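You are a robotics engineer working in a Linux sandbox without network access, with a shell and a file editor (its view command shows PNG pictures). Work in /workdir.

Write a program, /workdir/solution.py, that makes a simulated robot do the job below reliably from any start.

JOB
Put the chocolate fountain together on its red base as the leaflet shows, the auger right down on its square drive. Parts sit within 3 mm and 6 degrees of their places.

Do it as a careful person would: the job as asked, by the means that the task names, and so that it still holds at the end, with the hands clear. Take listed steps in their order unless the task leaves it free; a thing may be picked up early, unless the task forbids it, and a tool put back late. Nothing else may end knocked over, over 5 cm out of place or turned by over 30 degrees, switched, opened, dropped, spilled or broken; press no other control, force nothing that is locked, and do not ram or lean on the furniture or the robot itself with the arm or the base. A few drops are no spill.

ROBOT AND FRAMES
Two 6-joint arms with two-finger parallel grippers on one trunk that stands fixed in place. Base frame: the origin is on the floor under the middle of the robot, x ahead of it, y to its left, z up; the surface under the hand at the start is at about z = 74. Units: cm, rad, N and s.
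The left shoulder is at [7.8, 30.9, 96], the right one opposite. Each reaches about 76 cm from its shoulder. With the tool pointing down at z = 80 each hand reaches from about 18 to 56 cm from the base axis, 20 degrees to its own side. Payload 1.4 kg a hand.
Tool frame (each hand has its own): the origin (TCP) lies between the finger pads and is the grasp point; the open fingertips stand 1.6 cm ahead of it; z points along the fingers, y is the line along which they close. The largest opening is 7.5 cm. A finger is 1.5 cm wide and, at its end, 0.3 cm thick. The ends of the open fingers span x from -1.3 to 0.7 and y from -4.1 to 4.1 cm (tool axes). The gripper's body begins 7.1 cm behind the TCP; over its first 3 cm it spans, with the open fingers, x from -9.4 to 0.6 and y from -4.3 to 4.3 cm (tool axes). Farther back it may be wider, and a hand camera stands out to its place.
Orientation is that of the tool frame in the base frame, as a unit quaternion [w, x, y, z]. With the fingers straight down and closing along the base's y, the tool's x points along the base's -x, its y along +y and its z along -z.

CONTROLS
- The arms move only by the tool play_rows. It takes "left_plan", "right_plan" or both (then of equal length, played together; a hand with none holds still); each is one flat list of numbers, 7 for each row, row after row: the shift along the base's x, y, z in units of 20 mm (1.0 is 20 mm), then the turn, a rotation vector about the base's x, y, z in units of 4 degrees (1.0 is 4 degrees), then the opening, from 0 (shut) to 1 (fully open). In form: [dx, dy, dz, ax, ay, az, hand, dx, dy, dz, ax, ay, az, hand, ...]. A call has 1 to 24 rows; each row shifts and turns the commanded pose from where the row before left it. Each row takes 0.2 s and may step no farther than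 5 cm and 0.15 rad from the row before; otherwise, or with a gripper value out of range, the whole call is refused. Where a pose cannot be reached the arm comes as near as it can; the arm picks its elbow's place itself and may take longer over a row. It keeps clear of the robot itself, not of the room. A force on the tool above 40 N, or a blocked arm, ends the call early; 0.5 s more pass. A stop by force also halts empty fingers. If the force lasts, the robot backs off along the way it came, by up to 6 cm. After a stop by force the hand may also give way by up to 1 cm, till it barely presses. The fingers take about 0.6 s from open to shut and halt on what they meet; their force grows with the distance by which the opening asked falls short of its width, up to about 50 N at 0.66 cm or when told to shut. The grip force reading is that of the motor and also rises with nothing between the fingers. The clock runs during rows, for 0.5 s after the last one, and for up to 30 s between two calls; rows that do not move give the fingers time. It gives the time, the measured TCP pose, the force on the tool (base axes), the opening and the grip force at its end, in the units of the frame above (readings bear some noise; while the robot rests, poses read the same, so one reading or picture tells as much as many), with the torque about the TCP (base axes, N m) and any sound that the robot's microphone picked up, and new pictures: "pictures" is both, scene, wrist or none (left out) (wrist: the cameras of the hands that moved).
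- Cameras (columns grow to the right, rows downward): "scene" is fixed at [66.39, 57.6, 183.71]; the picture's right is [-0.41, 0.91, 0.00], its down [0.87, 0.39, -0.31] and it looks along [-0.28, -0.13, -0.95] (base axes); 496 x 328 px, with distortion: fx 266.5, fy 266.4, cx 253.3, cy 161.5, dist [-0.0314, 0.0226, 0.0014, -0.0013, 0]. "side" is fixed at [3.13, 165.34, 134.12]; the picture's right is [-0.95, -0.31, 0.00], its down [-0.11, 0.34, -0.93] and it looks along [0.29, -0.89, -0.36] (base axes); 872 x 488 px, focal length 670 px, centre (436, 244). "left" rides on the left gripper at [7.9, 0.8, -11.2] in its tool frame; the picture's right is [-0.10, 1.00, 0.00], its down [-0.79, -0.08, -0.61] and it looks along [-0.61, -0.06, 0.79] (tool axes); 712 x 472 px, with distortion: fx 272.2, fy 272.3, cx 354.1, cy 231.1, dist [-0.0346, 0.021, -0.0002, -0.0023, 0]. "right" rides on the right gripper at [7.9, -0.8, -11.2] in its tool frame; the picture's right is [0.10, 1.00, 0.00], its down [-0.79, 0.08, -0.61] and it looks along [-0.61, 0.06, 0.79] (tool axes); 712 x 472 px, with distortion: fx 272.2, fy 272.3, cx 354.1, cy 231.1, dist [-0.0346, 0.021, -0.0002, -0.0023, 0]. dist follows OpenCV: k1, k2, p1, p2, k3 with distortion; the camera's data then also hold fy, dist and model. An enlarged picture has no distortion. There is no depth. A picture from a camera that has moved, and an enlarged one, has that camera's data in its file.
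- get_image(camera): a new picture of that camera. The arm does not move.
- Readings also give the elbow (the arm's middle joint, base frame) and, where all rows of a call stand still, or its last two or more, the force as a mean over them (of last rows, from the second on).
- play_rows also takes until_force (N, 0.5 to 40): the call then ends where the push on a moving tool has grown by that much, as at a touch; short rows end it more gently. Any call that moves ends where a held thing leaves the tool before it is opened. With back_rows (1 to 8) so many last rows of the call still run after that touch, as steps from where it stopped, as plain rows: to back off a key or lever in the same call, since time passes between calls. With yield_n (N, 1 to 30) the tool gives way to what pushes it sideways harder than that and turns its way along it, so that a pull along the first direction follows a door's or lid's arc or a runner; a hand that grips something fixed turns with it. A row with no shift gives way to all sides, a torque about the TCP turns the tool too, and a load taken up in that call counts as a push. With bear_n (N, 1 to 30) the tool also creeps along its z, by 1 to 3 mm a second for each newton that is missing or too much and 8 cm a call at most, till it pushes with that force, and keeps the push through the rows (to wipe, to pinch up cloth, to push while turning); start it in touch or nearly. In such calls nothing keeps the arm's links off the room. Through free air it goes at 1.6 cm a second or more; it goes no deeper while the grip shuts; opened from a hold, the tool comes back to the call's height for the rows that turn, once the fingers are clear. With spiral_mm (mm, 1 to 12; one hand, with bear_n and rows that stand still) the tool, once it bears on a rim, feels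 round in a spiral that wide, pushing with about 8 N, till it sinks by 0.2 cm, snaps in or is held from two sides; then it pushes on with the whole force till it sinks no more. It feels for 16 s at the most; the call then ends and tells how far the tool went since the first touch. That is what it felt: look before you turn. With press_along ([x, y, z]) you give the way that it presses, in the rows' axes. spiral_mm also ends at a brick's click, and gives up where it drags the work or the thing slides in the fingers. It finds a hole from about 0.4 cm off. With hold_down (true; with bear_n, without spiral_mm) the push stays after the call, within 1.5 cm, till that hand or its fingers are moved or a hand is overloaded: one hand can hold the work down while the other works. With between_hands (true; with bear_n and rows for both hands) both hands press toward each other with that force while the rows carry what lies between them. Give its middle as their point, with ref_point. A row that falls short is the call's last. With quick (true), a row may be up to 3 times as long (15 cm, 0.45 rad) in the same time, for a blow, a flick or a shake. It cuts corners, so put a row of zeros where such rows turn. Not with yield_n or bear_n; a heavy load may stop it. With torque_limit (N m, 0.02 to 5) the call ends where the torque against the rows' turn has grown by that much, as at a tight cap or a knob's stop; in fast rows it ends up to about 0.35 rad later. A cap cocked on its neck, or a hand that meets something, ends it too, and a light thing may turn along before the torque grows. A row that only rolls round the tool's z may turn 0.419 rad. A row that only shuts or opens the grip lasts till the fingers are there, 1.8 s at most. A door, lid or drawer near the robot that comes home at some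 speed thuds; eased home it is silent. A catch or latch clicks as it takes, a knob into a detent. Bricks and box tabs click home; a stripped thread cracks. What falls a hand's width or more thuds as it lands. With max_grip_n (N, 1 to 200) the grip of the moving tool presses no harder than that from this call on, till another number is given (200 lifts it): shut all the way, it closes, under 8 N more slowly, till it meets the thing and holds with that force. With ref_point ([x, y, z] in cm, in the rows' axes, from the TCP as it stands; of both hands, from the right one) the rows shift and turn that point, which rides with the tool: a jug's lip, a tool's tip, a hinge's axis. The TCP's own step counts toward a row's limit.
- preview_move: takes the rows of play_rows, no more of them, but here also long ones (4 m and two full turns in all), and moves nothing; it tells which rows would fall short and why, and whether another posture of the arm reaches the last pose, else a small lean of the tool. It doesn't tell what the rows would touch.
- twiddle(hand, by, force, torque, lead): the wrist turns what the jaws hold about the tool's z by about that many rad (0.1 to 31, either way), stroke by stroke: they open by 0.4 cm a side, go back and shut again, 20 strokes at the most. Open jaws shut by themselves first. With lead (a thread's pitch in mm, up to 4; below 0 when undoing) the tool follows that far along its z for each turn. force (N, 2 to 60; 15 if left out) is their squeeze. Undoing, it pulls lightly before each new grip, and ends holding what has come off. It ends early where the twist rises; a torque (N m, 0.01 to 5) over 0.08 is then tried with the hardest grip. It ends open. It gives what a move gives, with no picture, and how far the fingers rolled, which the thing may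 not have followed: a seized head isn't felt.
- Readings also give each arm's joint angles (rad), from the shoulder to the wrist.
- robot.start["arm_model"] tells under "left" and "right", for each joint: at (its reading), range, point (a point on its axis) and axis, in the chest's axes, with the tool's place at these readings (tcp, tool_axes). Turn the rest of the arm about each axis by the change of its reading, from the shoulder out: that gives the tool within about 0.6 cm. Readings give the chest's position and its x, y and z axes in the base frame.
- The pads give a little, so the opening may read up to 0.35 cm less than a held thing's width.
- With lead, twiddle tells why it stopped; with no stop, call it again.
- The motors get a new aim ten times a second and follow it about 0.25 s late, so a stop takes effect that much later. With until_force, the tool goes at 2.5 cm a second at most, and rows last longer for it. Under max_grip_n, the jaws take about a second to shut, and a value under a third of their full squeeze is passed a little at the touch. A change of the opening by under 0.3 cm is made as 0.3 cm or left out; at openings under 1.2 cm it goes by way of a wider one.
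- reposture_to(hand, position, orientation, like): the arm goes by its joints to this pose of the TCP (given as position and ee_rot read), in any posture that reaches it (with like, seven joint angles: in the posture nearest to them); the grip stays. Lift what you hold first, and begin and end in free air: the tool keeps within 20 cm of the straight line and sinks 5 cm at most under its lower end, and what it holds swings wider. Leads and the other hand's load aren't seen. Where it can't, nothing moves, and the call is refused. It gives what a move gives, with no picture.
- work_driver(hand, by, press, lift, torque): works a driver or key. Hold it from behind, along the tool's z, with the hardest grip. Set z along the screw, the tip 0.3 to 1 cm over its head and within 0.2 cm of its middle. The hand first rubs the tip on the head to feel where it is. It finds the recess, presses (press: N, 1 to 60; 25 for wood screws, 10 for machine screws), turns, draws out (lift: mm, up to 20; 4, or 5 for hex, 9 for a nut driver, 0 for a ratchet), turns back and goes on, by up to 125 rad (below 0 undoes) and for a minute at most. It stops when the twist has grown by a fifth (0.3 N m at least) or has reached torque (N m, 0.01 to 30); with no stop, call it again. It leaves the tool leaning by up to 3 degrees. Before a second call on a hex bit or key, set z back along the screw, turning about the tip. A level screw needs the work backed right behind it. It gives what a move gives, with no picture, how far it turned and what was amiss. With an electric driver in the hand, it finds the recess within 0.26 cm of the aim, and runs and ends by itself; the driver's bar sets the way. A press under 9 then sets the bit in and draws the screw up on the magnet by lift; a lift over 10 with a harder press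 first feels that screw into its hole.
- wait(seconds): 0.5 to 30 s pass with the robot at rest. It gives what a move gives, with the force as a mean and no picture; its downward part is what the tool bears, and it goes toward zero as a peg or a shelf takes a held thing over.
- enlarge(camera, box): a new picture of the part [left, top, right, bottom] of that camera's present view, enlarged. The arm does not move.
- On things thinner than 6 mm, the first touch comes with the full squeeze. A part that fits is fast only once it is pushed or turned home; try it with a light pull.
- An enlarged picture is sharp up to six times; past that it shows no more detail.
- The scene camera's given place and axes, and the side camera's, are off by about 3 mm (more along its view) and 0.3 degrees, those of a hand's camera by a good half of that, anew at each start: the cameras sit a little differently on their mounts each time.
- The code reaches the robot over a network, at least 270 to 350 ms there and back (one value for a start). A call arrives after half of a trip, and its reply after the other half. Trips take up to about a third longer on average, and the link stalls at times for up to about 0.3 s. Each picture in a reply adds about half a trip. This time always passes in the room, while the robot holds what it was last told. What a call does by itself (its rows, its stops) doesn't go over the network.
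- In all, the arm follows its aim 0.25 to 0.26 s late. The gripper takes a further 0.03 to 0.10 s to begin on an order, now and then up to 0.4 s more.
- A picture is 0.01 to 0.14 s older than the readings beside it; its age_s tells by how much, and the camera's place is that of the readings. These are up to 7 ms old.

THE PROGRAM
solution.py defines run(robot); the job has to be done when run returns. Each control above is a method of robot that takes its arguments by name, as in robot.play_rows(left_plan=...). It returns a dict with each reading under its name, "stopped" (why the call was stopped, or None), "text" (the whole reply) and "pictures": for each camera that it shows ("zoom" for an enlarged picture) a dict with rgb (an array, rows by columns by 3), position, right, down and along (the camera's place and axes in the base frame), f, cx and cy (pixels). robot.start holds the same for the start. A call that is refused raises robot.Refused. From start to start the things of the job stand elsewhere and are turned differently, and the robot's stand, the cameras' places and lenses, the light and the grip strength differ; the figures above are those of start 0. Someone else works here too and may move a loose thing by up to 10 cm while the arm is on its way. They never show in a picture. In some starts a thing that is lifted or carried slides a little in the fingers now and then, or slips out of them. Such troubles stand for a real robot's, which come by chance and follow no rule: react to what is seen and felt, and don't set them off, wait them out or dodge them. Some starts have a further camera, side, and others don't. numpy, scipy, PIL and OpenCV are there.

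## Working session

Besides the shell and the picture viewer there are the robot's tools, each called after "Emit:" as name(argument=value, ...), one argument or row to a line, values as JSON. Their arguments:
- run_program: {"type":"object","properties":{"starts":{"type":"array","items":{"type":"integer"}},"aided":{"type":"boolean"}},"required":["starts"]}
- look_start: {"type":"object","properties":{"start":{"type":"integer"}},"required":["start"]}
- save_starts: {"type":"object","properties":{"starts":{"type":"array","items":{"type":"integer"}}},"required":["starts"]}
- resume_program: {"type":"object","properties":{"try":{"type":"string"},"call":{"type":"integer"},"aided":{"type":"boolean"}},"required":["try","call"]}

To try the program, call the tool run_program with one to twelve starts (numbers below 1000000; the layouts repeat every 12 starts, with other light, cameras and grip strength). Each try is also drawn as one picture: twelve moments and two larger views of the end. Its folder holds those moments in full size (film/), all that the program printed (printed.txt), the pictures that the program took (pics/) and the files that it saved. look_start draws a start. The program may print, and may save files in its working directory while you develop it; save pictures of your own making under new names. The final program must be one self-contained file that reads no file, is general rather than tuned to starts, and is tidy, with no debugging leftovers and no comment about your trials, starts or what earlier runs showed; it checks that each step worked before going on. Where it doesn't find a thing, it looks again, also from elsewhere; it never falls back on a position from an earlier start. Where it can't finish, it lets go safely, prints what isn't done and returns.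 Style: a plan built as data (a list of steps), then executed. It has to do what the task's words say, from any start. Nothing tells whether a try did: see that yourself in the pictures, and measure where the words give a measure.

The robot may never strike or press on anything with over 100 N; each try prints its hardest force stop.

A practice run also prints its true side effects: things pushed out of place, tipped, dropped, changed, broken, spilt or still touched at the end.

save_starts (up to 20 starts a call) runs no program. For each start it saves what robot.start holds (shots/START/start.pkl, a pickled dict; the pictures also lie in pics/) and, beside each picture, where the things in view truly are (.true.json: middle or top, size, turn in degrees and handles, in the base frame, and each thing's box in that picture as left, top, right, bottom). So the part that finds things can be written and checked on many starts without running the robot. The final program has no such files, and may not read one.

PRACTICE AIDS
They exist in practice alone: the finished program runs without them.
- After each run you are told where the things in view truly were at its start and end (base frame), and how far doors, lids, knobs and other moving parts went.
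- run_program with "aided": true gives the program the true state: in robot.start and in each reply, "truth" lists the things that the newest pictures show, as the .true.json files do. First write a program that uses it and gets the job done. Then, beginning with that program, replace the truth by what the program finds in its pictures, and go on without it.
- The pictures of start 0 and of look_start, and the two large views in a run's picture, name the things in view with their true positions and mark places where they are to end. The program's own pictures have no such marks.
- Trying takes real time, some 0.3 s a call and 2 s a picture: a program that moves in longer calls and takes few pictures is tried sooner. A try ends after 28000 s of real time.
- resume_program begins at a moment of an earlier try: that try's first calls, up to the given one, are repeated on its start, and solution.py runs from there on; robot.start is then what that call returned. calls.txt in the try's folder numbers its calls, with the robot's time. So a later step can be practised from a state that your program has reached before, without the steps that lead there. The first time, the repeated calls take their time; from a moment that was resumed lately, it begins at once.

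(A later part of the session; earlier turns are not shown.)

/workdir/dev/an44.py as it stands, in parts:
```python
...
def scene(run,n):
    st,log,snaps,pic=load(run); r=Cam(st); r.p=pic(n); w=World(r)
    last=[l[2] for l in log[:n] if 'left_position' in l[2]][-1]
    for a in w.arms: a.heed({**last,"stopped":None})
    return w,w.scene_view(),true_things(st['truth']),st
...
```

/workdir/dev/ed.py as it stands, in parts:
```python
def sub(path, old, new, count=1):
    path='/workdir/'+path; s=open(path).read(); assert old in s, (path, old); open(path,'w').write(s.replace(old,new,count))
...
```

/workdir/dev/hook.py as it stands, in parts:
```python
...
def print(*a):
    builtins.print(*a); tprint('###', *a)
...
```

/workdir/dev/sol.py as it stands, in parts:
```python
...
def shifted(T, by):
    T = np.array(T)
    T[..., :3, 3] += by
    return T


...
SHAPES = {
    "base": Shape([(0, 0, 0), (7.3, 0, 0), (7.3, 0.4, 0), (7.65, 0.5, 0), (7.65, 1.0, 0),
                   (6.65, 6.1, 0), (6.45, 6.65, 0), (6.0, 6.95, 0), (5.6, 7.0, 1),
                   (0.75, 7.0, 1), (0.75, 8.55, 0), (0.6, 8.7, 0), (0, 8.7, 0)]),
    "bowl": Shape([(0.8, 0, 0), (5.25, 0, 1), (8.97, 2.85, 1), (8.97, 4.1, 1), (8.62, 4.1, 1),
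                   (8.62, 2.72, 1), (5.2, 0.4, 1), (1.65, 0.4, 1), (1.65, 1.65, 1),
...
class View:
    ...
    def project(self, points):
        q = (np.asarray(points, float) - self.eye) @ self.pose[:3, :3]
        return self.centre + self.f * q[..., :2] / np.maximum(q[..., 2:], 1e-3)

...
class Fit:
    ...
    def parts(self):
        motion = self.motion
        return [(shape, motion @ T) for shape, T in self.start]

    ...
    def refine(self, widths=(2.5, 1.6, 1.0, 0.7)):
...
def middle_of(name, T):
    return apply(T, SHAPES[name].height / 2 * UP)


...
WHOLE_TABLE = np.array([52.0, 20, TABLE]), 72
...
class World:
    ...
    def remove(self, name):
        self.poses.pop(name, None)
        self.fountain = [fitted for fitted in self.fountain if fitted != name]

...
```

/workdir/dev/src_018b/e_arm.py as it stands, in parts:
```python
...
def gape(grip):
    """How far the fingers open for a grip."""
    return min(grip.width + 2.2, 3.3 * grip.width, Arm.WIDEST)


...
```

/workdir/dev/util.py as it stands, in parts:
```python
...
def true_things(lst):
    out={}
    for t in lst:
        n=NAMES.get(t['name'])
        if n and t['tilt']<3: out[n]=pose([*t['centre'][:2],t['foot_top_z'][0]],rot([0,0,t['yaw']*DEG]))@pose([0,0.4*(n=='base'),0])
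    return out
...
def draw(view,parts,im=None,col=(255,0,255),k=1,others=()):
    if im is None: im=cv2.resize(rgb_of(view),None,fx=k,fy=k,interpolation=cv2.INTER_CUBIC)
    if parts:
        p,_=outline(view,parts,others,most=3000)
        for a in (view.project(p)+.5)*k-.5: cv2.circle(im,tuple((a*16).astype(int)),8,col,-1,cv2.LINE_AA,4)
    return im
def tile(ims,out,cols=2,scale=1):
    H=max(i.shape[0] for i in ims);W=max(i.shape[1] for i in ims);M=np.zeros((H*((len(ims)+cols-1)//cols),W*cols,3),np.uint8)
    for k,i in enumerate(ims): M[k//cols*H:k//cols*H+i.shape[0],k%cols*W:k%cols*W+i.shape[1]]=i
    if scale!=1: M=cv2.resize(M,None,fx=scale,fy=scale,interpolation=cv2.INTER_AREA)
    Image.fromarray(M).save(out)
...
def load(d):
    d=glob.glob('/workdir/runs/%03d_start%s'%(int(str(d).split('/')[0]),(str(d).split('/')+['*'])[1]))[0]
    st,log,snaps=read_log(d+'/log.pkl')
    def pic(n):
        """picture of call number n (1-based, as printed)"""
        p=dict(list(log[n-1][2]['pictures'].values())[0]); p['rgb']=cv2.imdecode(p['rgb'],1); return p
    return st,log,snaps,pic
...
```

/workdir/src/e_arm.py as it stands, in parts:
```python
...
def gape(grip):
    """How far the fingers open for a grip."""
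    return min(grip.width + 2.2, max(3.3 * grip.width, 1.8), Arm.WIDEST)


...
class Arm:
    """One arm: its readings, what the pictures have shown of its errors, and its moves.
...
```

```bash
cd /workdir; PYTHONPATH=dev python3 - <<'E'
from ed import *
sub('src/e_arm.py','min(grip.width + 2.2, max(3.3 * grip.width, 1.8), Arm.WIDEST)','min(grip.width + 2.2, 3.3 * grip.width, Arm.WIDEST)')
E
python3 build.py dev/hook.py; cd dev; cat seedtest.py; cat > an55.py <<'E'
from an44 import *
run,n=sys.argv[1],int(sys.argv[2]); name='tower'
w,v,P,st=scene(run,n); log=load(run)[1]; tr=true_things(st['truth']+log[n-1][2]['truth'])
for k in list(w.missing):
    if k==name: break
    w.poses[k]=shifted(tr[k],[-.2,.3,0]); w.missing.remove(k)
seeds=[]; _s=scan
def sc(view,maps,parts,spots):
    r=_s(view,maps,parts,spots); seeds.extend((s,shifted(parts[0][1],sh)) for s,sh in r); sc.maps=maps; sc.spots=spots; return r
sol.scan=sc
for leads in w.leads(name,v,*WHOLE_TABLE):
    seeds.sort(key=lambda s:-s[0]); d=[np.linalg.norm(middle_of('tower',T)[:2]-[33,-24]) for s,T in seeds]
    print([(i,round(float(seeds[i][0]),2),round(float(d[i]),1)) for i in range(len(d)) if d[i]<2][:6],[round(float(s),2) for s,_ in seeds[:10]])
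    print([(middle_of('tower',f.pose).round(),round(f.refine().merit,2)) for f in leads])
    im=draw(v,[],k=2)
    for s,T in seeds[:25]: im=draw(v,[(SHAPES['tower'],T)],im,k=2)
    seeds.clear()
m=cv2.resize((sc.maps.max(0)*255).astype(np.uint8),None,fx=2,fy=2); m=np.dstack([m]*3)
for p in v.project(sc.spots)*2: m[int(p[1]),int(p[0])]=(255,0,0)
tile([im,m,draw(v,[],k=2)],'/tmp/a.png',2,.9)
E
python3 an55.py 19/140 5;  grep "hunt.*tower" ../runs/019_start140/trace.txt | cut -c150-700
```

```text
from an44 import *
def truth_pose(t):
    return np.array(t['centre'][:2])
runs=sys.argv[1:]
for run in runs:
    w,v,P,st=scene(run,5); log=load(run)[1]; tr={NAMES[t['name']]:t for t in st['truth']+log[4][2]['truth'] if t['name'] in NAMES}; out=[]; t0=time.time()
    for name in list(w.missing):
        true=np.array(tr[name]['centre'][:2]); got=None
        place=(w.poses['board'][:3,3],14) if name=='auger' else WHOLE_TABLE
        for g,leads in enumerate(w.leads(name,v,*place)):
            if name=='tower' and g==0 and tr[name]['tilt']>45: continue
            d=[np.linalg.norm(middle_of(name,f.pose)[:2]-true) for f in leads]
            hit=[i for i,x in enumerate(d) if x<1.6]
            if hit: got=leads[hit[0]]
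            out.append(f"{name}:{hit[:2] if name=='tower' else hit[:1]}"); break
        if got: w.adopt(name,got)
    print(run,' '.join(o for o in out if not o.endswith(':[0]')),f'{time.time()-t0:.0f}s',flush=True)
[(231, 0.16, 1.4)] [0.55, 0.51, 0.51, 0.5, 0.48, 0.45, 0.44, 0.44, 0.43, 0.42]
[(array([78., 20., 82.]), np.float64(0.52)), (array([42., 14., 82.]), np.float64(0.53)), (array([57., 28., 82.]), np.float64(0.34)), (array([ 32., -16.,  82.]), np.float64(0.38)), (array([38.,  1., 82.]), np.float64(0.35))]
[(143, 0.4, 1.6), (208, 0.39, 1.2), (270, 0.38, 1.2), (311, 0.37, 0.4), (314, 0.37, 0.5), (320, 0.37, 0.5)] [0.61, 0.6, 0.57, 0.55, 0.55, 0.54, 0.52, 0.52, 0.51, 0.5]
[(array([-19., -50.,  76.]), np.float64(0.46)), (array([ 34., -23.,  76.]), np.float64(0.48)), (array([-21.,  20.,  76.]), np.float64(0.39)), (array([ 83., -10.,  76.]), np.float64(0.5)), (array([82., -2., 76.]), np.float64(0.38))]
-15, 0.26), (77, -7, 0.36), (-16, 13, 0.33)] 
7), (78, -4, 0.2), (78, -3, 0.18), (-27, 24, 0.31), (-28, 23, 0.62), (89, -14, 0.31), (89, -14, 0.42), (-18, 41, 0.25), (-19, 42, 0.27), (93, -22, 0.22), (94, -21, 0.35), (81, -34, 0.3), (81, -35, 0.32)] 
0.2), (78, -4, 0.17), (78, -3, 0.17), (-13, -56, 0.15), (-13, -56, 0.24), (31, -16, 0.37), (31, -16, 0.76)] err[0.02, 0.73, 0.37] tilt 95.1/94
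```

View /tmp/a.png

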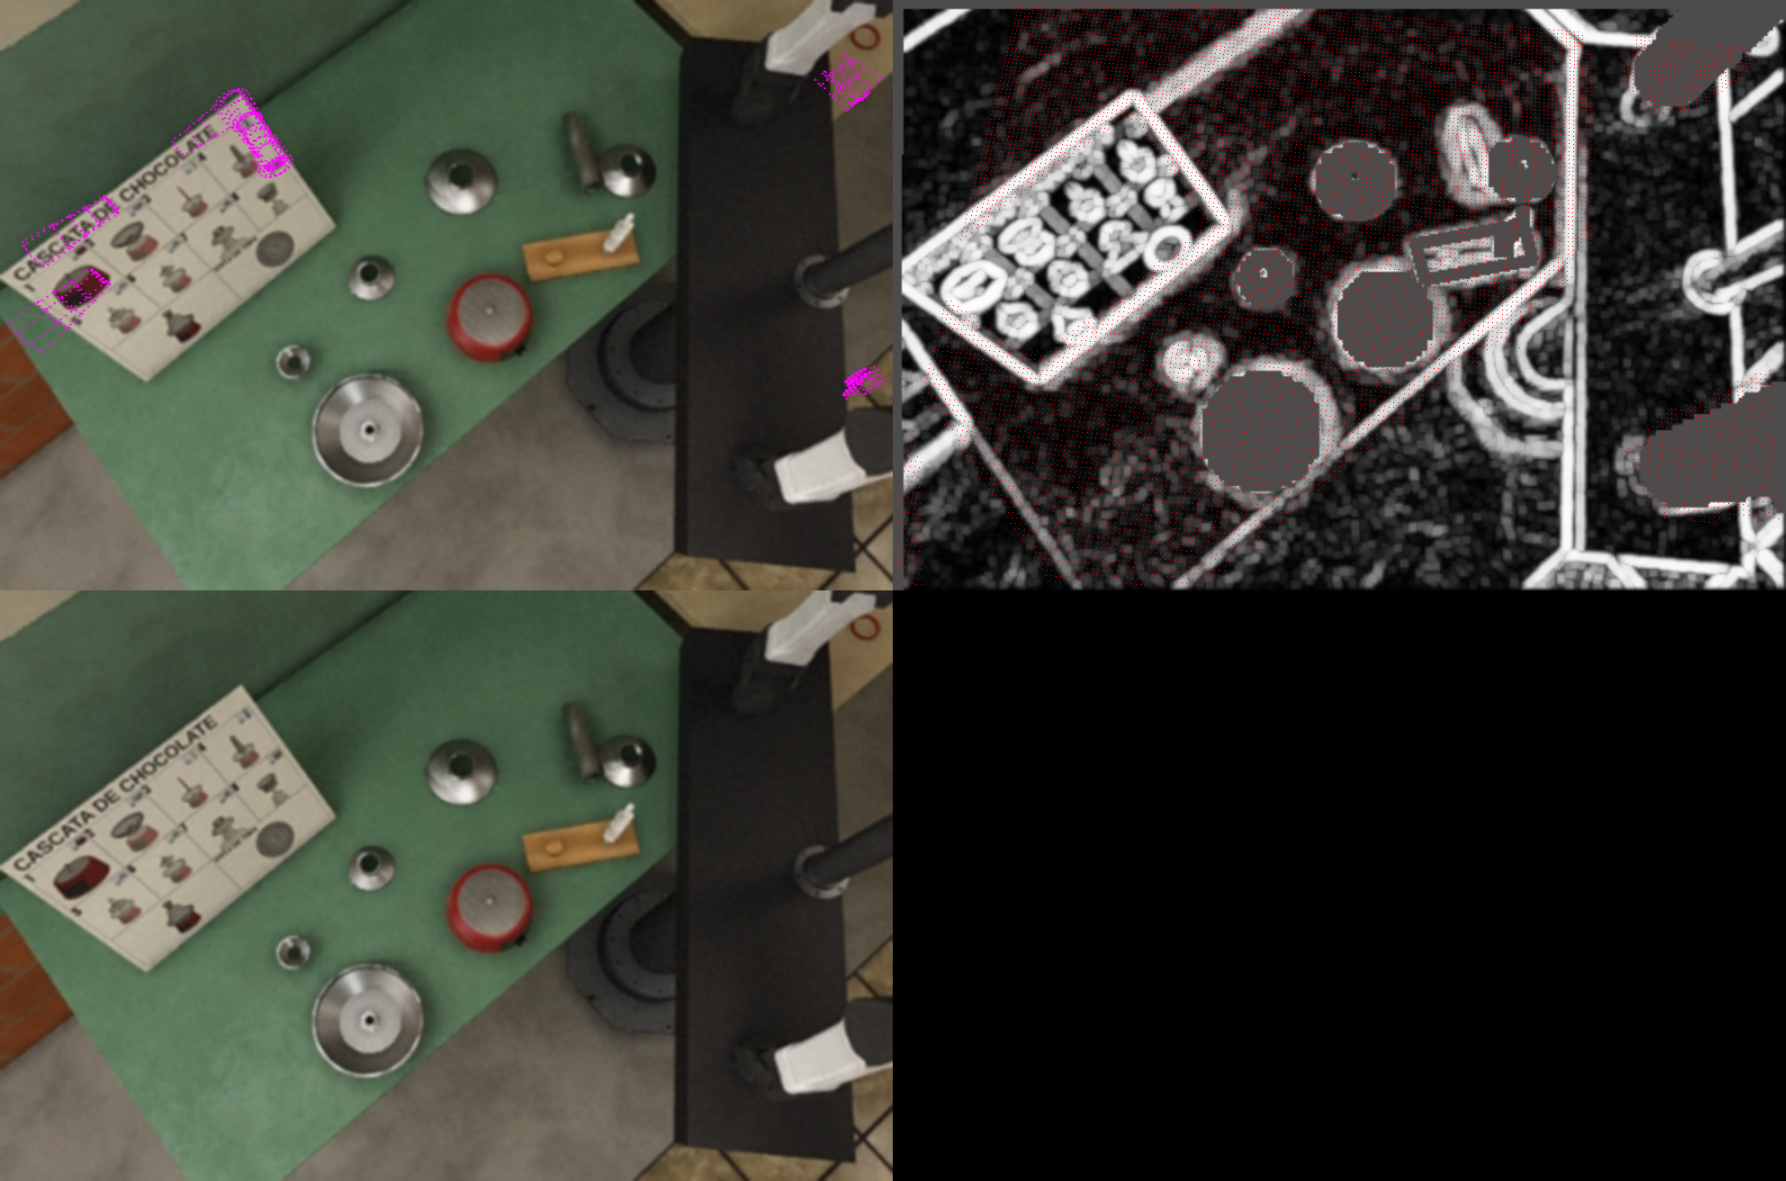

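```bash
cd /workdir && ls && wc -l src/*.py && cat src/g_world.py
```

```text
build.py
dev
mont.py
pics
runs
shots
solution.py
src
start0
  102 src/a_geometry.py
  194 src/b_shapes.py
  309 src/c_vision.py
   77 src/d_chain.py
   51 src/d_plan.py
  229 src/e_arm.py
  262 src/f_planner.py
  316 src/g_world.py
  337 src/h_skills.py
   65 src/z_run.py
 1942 total


# -------------------------------------------------------- what is where

# The ways in which each thing may rest, in groups that are tried one after the other, and by
# how much its height and its turn may differ when it stands.
RESTS = {
    "base": [UPRIGHT], "bowl": [UPRIGHT], "large": [UPRIGHT], "middle": [UPRIGHT],
    "small": [UPRIGHT], "board": [()],
    "auger": [shifted(spun(np.arange(0, 360, 45) * DEG), UP),
              np.vstack([lying("auger", 6) @ turn for turn in spun(TURNS[::12])])],
    "tower": [shifted(UPRIGHT, 0.5 * UP), lying("tower", 6)],
    "crown": [UPRIGHT, [pose(2.7 * UP, rot([0, np.pi, 0]))], lying("crown", 15)],
}
HEIGHT_DOUBT = {"tower": 0.5, "auger": 0.05}
YAW_DOUBT = {"board": 3, "auger": 15, "drive": 5}
GOOD, SURE = 0.5, 0.72
WHOLE_TABLE = np.array([52.0, 20, TABLE]), 72


def twirl(name, T, share=1.0):
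    """The doubt about a thing's turn round its own axis."""
    twist = np.r_[0, 0, 0, T[:3, 2]] * YAW_DOUBT.get(name, 0) * DEG * share
    return np.outer(twist, twist)


def looseness(name, T, askew=False):
    """The doubt about a thing that rests on the table or, if askew, partly on something else."""
    standing = lean(T) < 0.5
    return (spread([0.5, 0.5, HEIGHT_DOUBT.get(name, 0.02) if standing else 0.03],
                   [0.1, 0.1, 0.1 if standing or lean(T) > 3 else 3])
            + twirl(name, T) + askew * spread(0.7, 6))


class World:
    """The things' poses and the arms' errors, kept together in one Kalman filter."""

    def __init__(self, robot):
        self.robot, self.chance = robot, np.random.default_rng(0)
        self.arms = [Arm(robot, side) for side in ("left", "right")]
        self.poses, self.fountain, self.missing = {}, ["base"], list(RESTS)
        self.slots, size = {}, 0
        for key in [*self.arms, *SHAPES]:
            count = Arm.ERRORS if key in self.arms else 6
            self.slots[key], size = np.arange(size, size + count), size + count
        self.doubt = np.zeros((size, size))
        for arm in self.arms:
            self.forget(arm, arm.first_doubt())

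    def forget(self, key, doubt, follows=None):
        """Give something a fresh doubt, added to that of the thing it stands on, if any."""
        slot = self.slots[key]
        source = slot if follows is None else self.slots[follows]
        carry = np.diag([1, 1, 1, 0, 0, 0]) if follows else np.zeros((len(slot), len(slot)))
        self.doubt[slot] = carry @ self.doubt[source]
        self.doubt[:, slot] = self.doubt[:, source] @ carry
        self.doubt[np.ix_(slot, slot)] += doubt

    def put(self, name, T, doubt=None):
        """Note that a thing rests somewhere, loose."""
        self.poses[name] = T
        self.forget(name, looseness(name, T) if doubt is None else doubt)

    def fix(self, name, T):
        """Note that a part is fitted on the base."""
        self.poses[name] = T
        self.fountain += [name] * (name not in self.fountain)
        self.forget(name, spread([0.07, 0.07, 0.05], [0.3, 0.3, YAW_DOUBT.get(name, 0.1)]), "base")

    def remove(self, name):
        self.poses.pop(name, None)
        self.fountain = [fitted for fitted in self.fountain if fitted != name]

    def lose(self, name, last):
        """Note that a thing has to be sought, and reckon with it under its last place."""
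        self.missing += [name] * (name not in self.missing)
        if name not in self.poses:
            self.put(name, pose([*middle_of(name, last)[:2], TABLE]))

    def others(self, *names):
        return [(SHAPES[name], T) for name, T in self.poses.items() if name not in names]

    def group(self, name):
        """A thing with what is fitted on it."""
        return self.fountain if name == "base" else [name]

    # The hand cameras.

    def hand_view(self, arm):
        view = View(self.robot.get_image(camera=arm.side)["pictures"][arm.side])
        view.pose = arm.tool @ arm.mount
        view.riders = [(solid, inv(arm.mount)) for solid in gripper_solids(arm.width)]
        return view

    def drift(self, arm):
        """Allow for the hand's error changing as it moves, and for things being nudged."""
        keep, slot = np.exp(-arm.travel / 0.5), self.slots[arm][Arm.DRIFT]
        arm.errors[Arm.DRIFT] *= keep
        arm.travel = 0.0
        self.doubt[slot] *= keep
        self.doubt[:, slot] *= keep
        self.doubt[np.ix_(slot, slot)] += (1 - keep ** 2) * DRIFT
        for name, axis in product(self.poses, (0, 1)):
            slot = [self.slots[each][axis] for each in self.group(name)]
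            self.doubt[np.ix_(slot, slot)] += 0.015 ** 2

    def predict(self, arm, view, name):
        """A fit that starts where a thing should show, and that twist's slopes by the state."""
        T = self.poses[name]
        slopes = np.zeros((6, len(self.doubt)))
        slopes[:, self.slots[name]], slopes[:, self.slots[arm]] = np.eye(6), -arm.slopes(T[:3, 3])
        sight = T[:3, 3] + SHAPES[name].height / 2 * T[:3, 2] - view.eye
        unmodelled = spread(0.02 + 0.001 * np.linalg.norm(sight), 0.3)
        unmodelled[:3, :3] += np.outer(sight, sight) * 0.005 ** 2
        return Fit(view, [(SHAPES[name], T)], slopes @ self.doubt @ slopes.T + unmodelled,
                   self.others(name)), slopes

    def absorb(self, arm, fit, slopes):
        """Correct the whole state by one thing's fit."""
        gain = self.doubt @ slopes.T @ fit.stiffness
        change = gain @ fit.twist
        self.doubt = self.doubt - gain @ (fit.prior - fit.doubt) @ gain.T
        self.doubt = (self.doubt + self.doubt.T) / 2
        for each in self.arms:
            each.errors += change[self.slots[each]]
        for name, T in self.poses.items():
            self.poses[name] = twisted(change[self.slots[name]], T[:3, 3]) @ T
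        fit.view.pose = arm.tool @ arm.mount

    def observe(self, arm, view, name):
        """Fit a thing where it should show, or close by if it was nudged, and learn from that."""
        fit, slopes = self.predict(arm, view, name)
        fit = fit.search()
        if fit.merit < SURE - 0.1 and fit.count > 100 and name not in self.fountain:
            doubt = looseness(name, self.poses[name], askew=lean(self.poses[name]) > 0.5)
            wide = Fit(view, fit.start, fit.prior + doubt, fit.others).search()
            if wide.merit > max(GOOD, fit.merit + 0.1):
                self.doubt[np.ix_(*[self.slots[name]] * 2)] += doubt
                fit = wide
        if fit.merit > 0.9 * GOOD:
            self.absorb(arm, fit, slopes)
        return fit

    def check_hold(self, arm, view):
        """Find the held part in the hand, seeking ever farther if it seems to have slid."""
        tool, shape, T = arm.tool, SHAPES[arm.load], arm.held
        axes = lever(tool[:3, 3], T[:3, 3]) @ np.kron(np.eye(2), tool[:3, :3])
        rocking = 8 if arm.grip.width < 1 else 2
        firm, slid = (axes @ spread(*doubt) @ axes.T + twirl(arm.load, T, 0.15) for doubt in (
            ([0.12, 0.1, 0.12], [1, 1.5, 1]), ([0.4, 0.2, 0.4], [rocking, 5, 2])))
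        best = Fit(view, [(shape, T)], firm, self.others()).search()

        def better(start, prior):
            fit = Fit(view, [(shape, start)], prior, self.others()).search()
            gains = fit.support > best.support + 0.04 and fit.count > 0.7 * best.count
            return fit if gains else best

        for sunk in (0, 0, 1, 2, 3, 0, 0.5, 1.5, 2.5, 0, 1, 2):
            if best.support < 0.65:
                nearby = twisted(self.chance.multivariate_normal(np.zeros(6), slid / 2), T[:3, 3])
                best = better(nearby @ shifted(T, -sunk * UP), slid)
                best = better(best.pose, firm)
        if best.support > 0.8 * GOOD:
            arm.hold = inv(tool) @ best.pose
        view.riders.append((shape, inv(arm.mount) @ arm.hold))
        return best

    def look(self, arm):
        """Take a picture with a hand's camera and learn from it; gives it and each thing's fit."""
        arm.rest()
        self.drift(arm)
        view = self.hand_view(arm)
        fits = {arm.load: self.check_hold(arm, view)} if arm.load else {}
        sizes = {name: len(outline(view, [(SHAPES[name], T)], self.others(name))[0])
                 for name, T in self.poses.items()
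                 if name not in self.missing and np.linalg.norm(T[:3, 3] - view.eye) < 55}
        for name in sorted(sizes, key=sizes.get, reverse=True):
            if sizes[name] >= 25:
                fits[name] = self.observe(arm, view, name)
        return view, fits

    # Searching.

    def scene_view(self):
        view = View(self.robot.get_image(camera="scene")["pictures"]["scene"])
        for arm in self.arms:
            (centres,), radii = arm.balls(arm.tool[None], arm.width)
            upper = np.linspace(centres[-1], arm.chain.hub, 6)
            view.riders.append((Balls(np.vstack([centres, upper]), np.r_[radii, [4.3] * 6] + 0.5),
                                inv(view.pose)))
        return view

    def enlarged(self, camera, view, parts, border):
        """A close view of some placed parts through a camera that has taken a view."""
        pixels = view.project([apply(T, z * UP) + (shape.radius + border) * np.array([x, y, 0])
                               for shape, T in parts for z in (0, shape.height)
                               for x, y in product((-1, 1), repeat=2)])
        share = np.clip((np.ptp(pixels, axis=0) / view.size).max(), 1 / 6, 1)
        corner = np.clip((pixels.min(0) + pixels.max(0) - share * view.size) / 2, 0,
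                         (1 - share) * view.size)
        box = [int(v) for v in (*corner, *(corner + share * view.size))]
        close = View(self.robot.enlarge(camera=camera, box=box)["pictures"]["zoom"])
        close.pose, close.riders = view.pose, view.riders
        return close

    def is_free(self, name, T):
        """Whether a thing could be at a pose, for all the things known."""
        middle = middle_of(name, T)
        for other, P in self.poses.items():
            if other not in (*self.group(name), *self.missing) and "board" not in (name, other):
                gap = np.hypot(*(middle_of(other, P) - middle)[:2])
                if gap < 0.75 * (SHAPES[name].radius + SHAPES[other].radius):
                    return False
        return min(np.linalg.norm(middle - arm.chain.hub) for arm in self.arms) < 86

    def bare(self, view, points):
        """Which points show the table or lie under the board."""
        bare = view.tints(points)[0]
        if "board" in self.poses:
            bare |= (abs(apply(inv(self.poses["board"]), points)[..., :2]) < [10.5, 4]).all(-1)
        return bare

    def halo(self, view, parts, others):
        """The share of bare table round a thing; a drawing on the leaflet has little."""
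        shape, T = parts[0]
        axis = apply(T, np.linspace(0, shape.height, 3)[:, None] * UP) * [1, 1, 0] + TABLE * UP
        ring = np.vstack(axis[:, None] + circle(shape.radius + 1.5))
        ring = ring[view.plain(ring, parts + others)]
        return self.bare(view, ring).mean() if len(ring) > 8 else 1

    def unexplained(self, view, names):
        """A mask of the pixels that the things known, but for some, do not account for."""
        known = {n: T for n, T in self.poses.items() if n not in (*names, *self.missing)}
        board = known.pop("board", None)
        clear = view.uncovered([(SHAPES[name], T) for name, T in known.items()])
        if board is not None:
            rim = view.project(apply(board, SHAPES["board"].lines[4:8])[:, 0])
            cv2.polylines(clear, [np.clip(rim, -9999, 9999).round().astype(np.int32)], True, 0, 5)
        return clear

    def leads(self, name, view, centre, reach):
        """For each way of resting, rough fits at the likeliest places of a thing near a point."""
        names = self.group(name)
        own = [(SHAPES[n], inv(self.poses[name]) @ self.poses[n] if n != name else np.eye(4))
               for n in names]
        others, clear = self.others(*names, *self.missing), self.unexplained(view, names)
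        spots = table_spots(view, centre, reach)
        rings = spots[:, None] + circle(SHAPES[name].radius + 2)
        spots = spots[(self.bare(view, rings) | (clear[view.pixel(rings)] == 0)).mean(1) > 0.3]
        maps = np.where(clear, view.loose_maps, 0.3)

        def placed(T):
            return [(shape, T @ P) for shape, P in own]

        def distinct(ranked, count):
            kept = []
            for _, T in sorted(ranked, key=lambda entry: -entry[0]):
                if len(kept) < count and self.is_free(name, T) and all(
                        np.linalg.norm(middle_of(name, T) - middle_of(name, P)) > 2.5
                        or T[:3, 2] @ P[:3, 2] < 0.9 for P in kept):
                    kept.append(T)
            return kept

        for rests in RESTS[name] if len(spots) else ():
            seeds = scan_for_board(view, spots) if name == "board" else []
            for rest in (shifted(rest, TABLE * UP) for rest in rests):
                seeds += [(score, shifted(rest, shift))
                          for score, shift in scan(view, maps, placed(rest), spots)]
            fits = [Fit(view, placed(T), looseness(name, T), others).refine()
                    for T in distinct(seeds, 24)]
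            ranked = [(fit.merit + 0.35 * self.halo(view, fit.parts, others)
                       + 0.15 * clear[view.pixel(outline(view, fit.parts)[0])].mean(), fit.pose)
                      for fit in fits if fit.count]
            yield [Fit(view, placed(T), looseness(name, T), others) for T in distinct(ranked, 5)]

    def hunt(self, name, camera, view, centre, reach, askew=False):
        """Seek a thing on the table near a point, checking the likeliest places close up."""
        best, credit = None, GOOD
        for leads in self.leads(name, view, centre, reach):
            for lead in leads:
                close = self.enlarged(camera, view, lead.parts, 2.5) if camera else view
                for loose in (0, 1) if askew else (0,):
                    prior = looseness(name, lead.pose, loose)
                    fit = Fit(close, lead.parts, prior, lead.others).search()
                    doubt = 0.5 * max(0.6 - self.halo(view, fit.parts, fit.others), 0) + 0.1 * loose
                    if fit.merit - doubt > credit:
                        best, credit = fit, fit.merit - doubt
                if best and best.view is close and credit > SURE - 0.1:
                    break
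            if credit > SURE:
                break
        return best

    def adopt(self, name, fit):
        """Take on the pose of a thing that was found, and of what is fitted on it."""
        self.put(name, fit.pose, fit.prior)
        for fitted, (_, T) in list(zip(self.group(name), fit.parts))[1:]:
            self.fix(fitted, T)
        self.missing = [other for other in self.missing if other != name]

    def survey(self, camera, view, askew=False):
        """Seek the missing things in a camera's view, first where each is most likely."""
        for name in self.missing:
            hint = self.poses.get(name, self.poses.get("board") if name == "auger" else None)
            for place in ([] if hint is None else [(hint[:3, 3], 14)]) + [WHOLE_TABLE]:
                fit = self.hunt(name, camera, view, *place, askew)
                if fit:
                    self.adopt(name, fit)
                    break

    def read_turn(self, arm, view, name, T, turns, doubt):
        """The best fit of a thing, turned by any of some angles, in a hand's close view."""
        close = self.enlarged(arm.side, view, [(SHAPES[name], T)], 1.5)
        return max((Fit(close, [(SHAPES[name], T @ turn)], doubt + twirl(name, T),
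                        self.others(name, "base")).search() for turn in spun(turns)),
                   key=lambda fit: fit.merit)
```

```bash
cd /workdir && cat src/h_skills.py src/z_run.py
```

```text
# ------------------------------------------------------------ getting about

def perch(arm, bearing):
    """A pose high up and close to the shoulder."""
    return pose(arm.chain.hub * [1, 1, 0] + [30 * np.cos(bearing), 30 * np.sin(bearing), 111],
                tool_axes(bearing, 35 * DEG))


def bearing_of(arm, point):
    return np.arctan2(*(point[:2] - arm.chain.hub[:2])[::-1])


def vantage(arm, point, poses, distance, aside=0, slant=17):
    """A free tool pose from which the hand's camera shows a point clear of the fingers."""
    sight, tools, costs = rot([0, -17 * DEG, 0]) @ UP, [], []
    for tilt, turn, far in product(range(-32, 73, 8), range(-45, 46, 15), (1, 1.2, 1.45, 1.8)):
        R = tool_axes(bearing_of(arm, point) + turn * DEG, tilt * DEG)
        tools.append(pose(point - R @ (far * distance * sight + arm.mount[:3, 3]), R))
        costs.append(0.05 * abs(abs(tilt - 17) - slant) + 0.01 * abs(tilt)
                     + 0.03 * abs(turn - aside) + 4 * (far - 1))
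    tools = np.array(tools)
    costs = costs + strain(arm, tools)
    costs[room(arm, tools, arm.width, poses, load=arm.burden).min(0) < arm.margin + 0.5] = np.inf
    if not np.isfinite(costs).any():
        raise Setback(f"the {arm.side} hand cannot look there")
    return tools[costs.argmin()]


class Hands:
    """The moves and looks that all the work is made of."""

    def __init__(self, robot):
        self.world = World(robot)
        self.arms, self.poses = self.world.arms, self.world.poses
        self.parked, self.ground = {}, None

    def go(self, arm, goal):
        """Travel clear of the things, with the other arm out of the way."""
        for other in self.arms:
            if other is not arm and other not in self.parked:
                self.park(other)
        self.travel(arm, goal)

    def travel(self, arm, goal):
        self.parked.pop(arm, None)
        arm.follow(route(arm, goal, self.poses))

    def park(self, arm, bearing=95):
        """Swing an arm out to its own side."""
        if self.parked.get(arm) == bearing:
            return
        rest, start = perch(arm, np.sign(arm.chain.hub[1]) * bearing * DEG), arm.tool
        if self.ground:
            self.travel(arm, rest)
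        else:
            high = perch(arm, bearing_of(arm, start[:3, 3]))
            arm.follow(np.vstack([arm.line(start, high, 3), arm.line(high, rest, 3.5)]))
        self.parked[arm] = bearing

    def look(self, arm, wanted=None, least=0.7 * GOOD):
        """Look with a hand, and follow up things that are no longer where they were."""
        view, fits = self.world.look(arm)
        for name in [name for name in self.poses if name not in self.world.fountain[1:]]:
            group = self.world.group(name)
            seen, needed = [fits[each] for each in group if each in fits], wanted in group
            plain = sum(fit.count for fit in seen) > (25 if needed else 70) and name != "board"
            if plain and max(fit.merit for fit in seen) < (least if needed else 0.7 * GOOD):
                self.chase(name, view, needed)
        return view

    def chase(self, name, view, needed):
        """Seek a thing in a view, round the place where it should have been."""
        before = self.poses[name]
        fit = self.world.hunt(name, None, view, before[:3, 3], 11)
        if fit and (needed or fit.merit > GOOD + 0.1):
            self.world.adopt(name, fit)
            moved = np.linalg.norm(middle_of(name, fit.pose) - middle_of(name, before)) > 1
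            if needed or moved and not any(arm.load for arm in self.arms):
                raise Setback(f"the {name} has been moved")
        elif needed:
            raise Lost(name, before)

    def view_of(self, arm, name, distance, aside=0, slant=17):
        """Go and look at a thing with a hand."""
        middle = middle_of(name, self.poses[name])
        self.go(arm, vantage(arm, middle, self.poses, distance, aside, slant))
        return self.look(arm, name)

    def calibrate(self, arm, name):
        """Learn an arm's errors from some looks before it goes near anything."""
        if arm.margin > Arm.CLOSE:
            for aside in (-25, 25):
                self.view_of(arm, name, 36, aside)
            arm.margin = Arm.CLOSE

    def find(self):
        """Seek the missing things: with the scene camera, the arms aside, then with the hands."""
        world = self.world
        for bearing in (95, 135, 60):
            if world.missing:
                for arm in self.arms:
                    self.park(arm, bearing)
                world.survey("scene", world.scene_view(), askew=bearing != 95)
        world.missing = [name for name in world.missing if name != "board"]
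        for aside, arm in product((30, -30), self.arms):
            if world.missing and self.poses:
                last = self.poses.get(world.missing[0], next(iter(self.poses.values())))
                with suppress(Setback):
                    self.go(arm, vantage(arm, last[:3, 3], self.poses, 45, aside))
                    world.survey(arm.side, world.look(arm)[0], askew=aside < 0)
        if world.missing:
            raise Setback("cannot find the " + ", ".join(world.missing))
        self.ground = self.ground or ground_of(self.poses)


# ------------------------------------------------------------ handling parts

class Job(Hands):
    """Taking parts, moving them about the table and fitting them."""

    def close_in(self, step, choice):
        """Bring the open fingers round a part, looking on the way."""
        arm, name = choice.arm, step.part
        for share in (0.35, 0, 0, 0):
            self.look(arm, name, 0.9 * GOOD)
            start, goal = arm.tool[:3, 3], self.poses[name] @ choice.grasp
            if strain(arm, goal[None])[0] == np.inf:
                raise Setback(f"the {name} is out of reach for that grasp")
            if share:
                arm.move(backed(goal, share), 1.5)
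            else:
                arm.settle(goal, (0.18, 0.13), choice.grip.touch)
                if np.linalg.norm(arm.tool[:3, 3] - start) < 0.6:
                    break

    def take(self, step, choice):
        """Grip a part and lift it free."""
        arm, name, grip = choice.arm, step.part, choice.grip
        self.calibrate(arm, name)
        arm.open_to(gape(grip))
        entry = backed(self.poses[name] @ choice.grasp)
        try:
            self.go(arm, entry)
        except Setback:
            arm.shunned.append(entry)
            raise
        try:
            self.close_in(step, choice)
            T = self.poses[name]
            hold = inv(arm.tool) @ T
            arm.open_to(0)
            if abs(arm.width - grip.width + 0.15) > min(0.45, 0.55 * grip.width):
                raise Setback(f"the {name} is not between the fingers")
        except Setback:
            arm.shunned.append(entry)
            arm.open_to(gape(grip))
            arm.move(entry, 1.2)
            raise
        rise = rise_of(step, T, self.poses)
        arm.load, arm.grip = name, grip
        arm.hold = hold = shifted(hold, [0, -apply(hold, grip.point)[1], 0])
        self.world.remove(name)
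        arm.carry(shifted(arm.held, rise * UP), 0.8)
        self.look(arm)
        slid = np.linalg.norm(apply(arm.hold, grip.point) - apply(hold, grip.point))
        if slid > 0.8 and T[2, 3] < TABLE + 4 and not step.twists:
            self.lower(arm, T)
            raise Setback(f"the {name} has slid in the fingers")

    def let_go(self, arm):
        """Open the fingers and draw the hand away."""
        arm.relax()
        arm.load = None
        arm.open_to(gape(arm.grip))
        arm.move(backed(arm.tool), 1.2)

    def lower(self, arm, spot):
        """Let the held part down on the table, let go and see where it is."""
        name = arm.load
        arm.carry(shifted(spot, 0.6 * UP))
        arm.carry(shifted(spot, -0.3 * UP), 0.4, learn=False)
        self.world.put(name, pose([*arm.held[:2, 3], spot[2, 3]], spot[:3, :3]))
        self.let_go(arm)
        self.look(arm, name)

    def set_down(self, arm, spot):
        """Carry the held part to a pose on the table and leave it there."""
        cost, turn = best_turn(arm, STEPS[arm.load], spot, self.poses)
        if cost == np.inf:
            raise Setback(f"the {arm.load} cannot be put there as it is held")
        self.go(arm, shifted(spot @ turn, 2.6 * UP) @ inv(arm.hold))
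        self.look(arm)
        self.lower(arm, spot @ turn)

    def put_away(self, arm):
        """Set the held part down wherever the hand can."""
        spot = Prospect(self.arms, STEPS[arm.load], self.poses).refuge(arm, self.ground)
        if spot is None:
            raise Setback(f"there is no place to put the {arm.load} down")
        self.set_down(arm, spot)

    def read_drive(self, arm):
        """Read from close by how the square drive is turned."""
        for aside in (0, 30, -30):
            if "drive" not in self.poses:
                top = self.poses["base"][:3, 3] + 9.5 * UP
                self.go(arm, vantage(arm, top, self.poses, 20, aside))
                view = self.look(arm, "base")
                T = pose(self.poses["base"][:3, 3] + 8.7 * UP)
                fit = self.world.read_turn(arm, view, "drive", T, TURNS[:9],
                                           spread([0.12, 0.12, 0.05], 0.2))
                if fit.merit > 0.8 * GOOD:
                    self.world.fix("drive", pose(T[:3, 3], rot(yaw(fit.pose) * UP)))

    def read_twirl(self, arm, name):
        """Read from the side how a part is turned round its axis."""
        view = self.view_of(arm, name, 25, slant=45 if lean(self.poses[name]) < 0.5 else 17)
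        T = self.poses[name]
        fit = self.world.read_turn(arm, view, name, T, TURNS[::3], spread(0.3, 0.2))
        if fit.merit > GOOD:
            self.world.put(name, pose([*fit.pose[:2, 3], T[2, 3]], fit.pose[:3, :3]),
                           looseness(name, T) / 9)

    def choose(self, step):
        choice = Prospect(self.arms, step, self.poses).direct(self.poses[step.part])
        if choice.cost == np.inf:
            raise Lost(step.part, self.poses[step.part], "cannot be taken as it seems to lie")
        return choice

    def fetch(self, step):
        """Take a part by a grasp that can put it in its place; gives the arm."""
        choice = self.choose(step)
        self.calibrate(choice.arm, "base")
        if step.twists:
            self.read_drive(choice.arm)
            self.read_twirl(choice.arm, step.part)
            choice = self.choose(step)
        self.take(step, choice)
        return choice.arm

    def stand_off(self, arm, tool):
        """A pose short of another, from where the load does not hide what is under that one."""
        back = -unit(tool[:3, 2] * [1, 1, 0])
        tools = np.array([shifted(tool, far * back + high * UP)
                          for far in (10, 7, 4, 0) for high in (2, 5, 0)])
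        fine = np.isfinite(strain(arm, tools)) & (
            room(arm, tools, arm.width, self.poses, load=arm.burden).min(0) > 1.4)
        return tools[fine.argmax()] if fine.any() else tool

    def seat(self, arm, step):
        """Bring the held part over the base, lower it through each narrow place and let go."""
        cost, turn = seating_turn(arm, step, self.poses)
        if cost == np.inf:
            raise Setback(f"the {step.part} cannot be put in its place as it is held")

        def place(height, twist=0):
            T = shifted(seat_of(step, self.poses), (height - step.seat) * UP)
            return T @ turn @ spun(twist * DEG)[0]

        above = step.gates[0][0] + 1.6
        self.go(arm, self.stand_off(arm, place(above) @ inv(arm.hold)))
        self.look(arm, "base")
        self.go(arm, place(above) @ inv(arm.hold))
        try:
            for gate in step.gates:
                self.thread(arm, step, place, *gate)
        except Setback:
            if arm.load:  # Otherwise it has slipped, and may well have fallen into its place.
                arm.carry(shifted(arm.held, max((place(above) - arm.held)[2, 3], 0.1) * UP))
                raise
        self.world.fix(step.part, pose(place(step.seat)[:3, 3], rot(yaw(arm.held) * UP)))
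        self.let_go(arm)
        self.inspect(arm, step)

    def sink(self, arm, place, height, stroke=1.3, learn=True):
        """Lower the held part in strokes; tells whether it got there without catching."""
        start = (arm.held - place(0))[2, 3]
        count = int(np.ceil(max(start - height, 0) / stroke))
        for aim in np.linspace(start, height, count + 1)[1:]:
            arm.carry(place(aim), learn=learn)
            if (arm.held - place(aim))[2, 3] > 0.45:
                return False
        return True

    def thread(self, arm, step, place, gate, leeway):
        """Pass a narrow place, and go home if it is the last.

        The joints run true only while they keep their direction, so the part glides down on its
        aim, and goes back up for a fresh run if it is off the axis or catches.
        """
        last = gate == step.gates[-1][0]
        for attempt in range(14):
            twists = step.twists or (0,)
            aimed = partial(place, twist=twists[attempt % len(twists)])
            self.sink(arm, aimed, gate + 1.6)
            self.look(arm, "base")
            for height in (1.1, 0.7, 0.35) if last else (0.7,):
                arm.carry(aimed(gate + height))
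            if np.hypot(*(arm.held - aimed(0))[:2, 3]) < leeway * (1.1 + 0.15 * attempt):
                arm.carry(aimed(gate - 0.6), learn=False)
                if last:
                    self.look(arm)
                if (arm.held - aimed(gate))[2, 3] < -0.25 and (not last or self.home(arm, step, aimed)):
                    return
            arm.carry(aimed(gate + 1.9))
        raise Setback(f"the {step.part} does not go down")

    def home(self, arm, step, place):
        """Press the held part lightly to its seat; tells whether it is there."""
        self.sink(arm, place, step.seat + 0.2, learn=False)
        for press in (0.2, 0.5):
            arm.carry(place(step.seat - press), learn=False)
            self.look(arm)
            if (arm.held - place(step.seat))[2, 3] < 0.2 and lean(arm.held) < 4 * DEG:
                return True
        return False

    def inspect(self, arm, step):
        """Check with the fingers clear that a part sits in its place."""
        name, view = step.part, self.look(arm)
        T, others = self.poses[name], self.world.others(name)
        for rise in (0, *(gate - step.seat for gate, _ in step.gates)):
            doubt = spread([0.12, 0.12, 0.6], [3, 3, 0]) * (4 if rise else 1) + twirl(name, T)
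            fit = Fit(view, [(SHAPES[name], shifted(T, rise * UP))], doubt, others).search()
            if fit.count < 40 and not rise:
                return
            if fit.merit > (GOOD if rise else 0.8 * GOOD):
                break
        else:
            self.world.remove(name)
            raise Lost(name, T)
        if abs(fit.pose - T)[2, 3] > 0.35 or lean(fit.pose) > 5 * DEG:
            self.world.remove(name)
            self.world.put(name, fit.pose, spread(0.2, 1))
            raise Setback(f"the {name} does not sit in its place")


# -------------------------------------------------------------- the whole job

def detours(job, steps):
    """The moves for parts that might not be taken straight to their places when their turn comes."""
    for step in steps:
        prospect, T = Prospect(job.arms, step, job.poses), job.poses[step.part]
        risk = prospect.worst(T)
        if risk > prospect.least + 6:
            choice, spot = prospect.detour(job.ground, due=step is steps[0])
            if choice.cost < HOPELESS and (prospect.direct(T).cost == np.inf
                                           or max(choice.cost, prospect.worst(spot)) < risk):
                yield step, choice, spot


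def attempt(job, steps):
    """One go at the first of some steps, from whatever state the things are in."""
    step = steps[0]
    job.find()
    arm = next((arm for arm in job.arms if arm.load), None)
    if arm and (arm.load != step.part or seating_turn(arm, step, job.poses)[0] == np.inf
                or any(detours(job, steps[1:]))):
        job.put_away(arm)
    if not (arm and arm.load):
        for moved, choice, spot in detours(job, steps):
            job.take(moved, choice)
            job.set_down(choice.arm, spot)
        arm = job.fetch(step)
    job.seat(arm, step)


def carry_out(job, steps):
    """Do the first of some steps, trying again after setbacks."""
    for arm in job.arms:
        arm.shunned.clear()
    for _ in range(12):
        try:
            return attempt(job, steps)
        except Setback as setback:
            print(f"{steps[0].part}: {setback}")
            if isinstance(setback, Lost):
                job.world.lose(setback.name, setback.last)
    raise Setback("too many setbacks")


def clear_hands(job):
    """Put down whatever is still held, and swing the arms aside."""
    for arm in sorted(job.arms, key=lambda arm: not arm.load):
        for _ in range(3):
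            with suppress(Setback, job.world.robot.Refused):
                if arm.load:
                    job.put_away(arm)
                job.park(arm)


def run(robot):
    job, steps = Job(robot), list(PLAN)
    try:
        while steps:
            carry_out(job, steps)
            steps.pop(0)
    except (Setback, robot.Refused) as reason:
        print(f"Not fitted: {', '.join(step.part for step in steps)} ({reason})")
    clear_hands(job)
```

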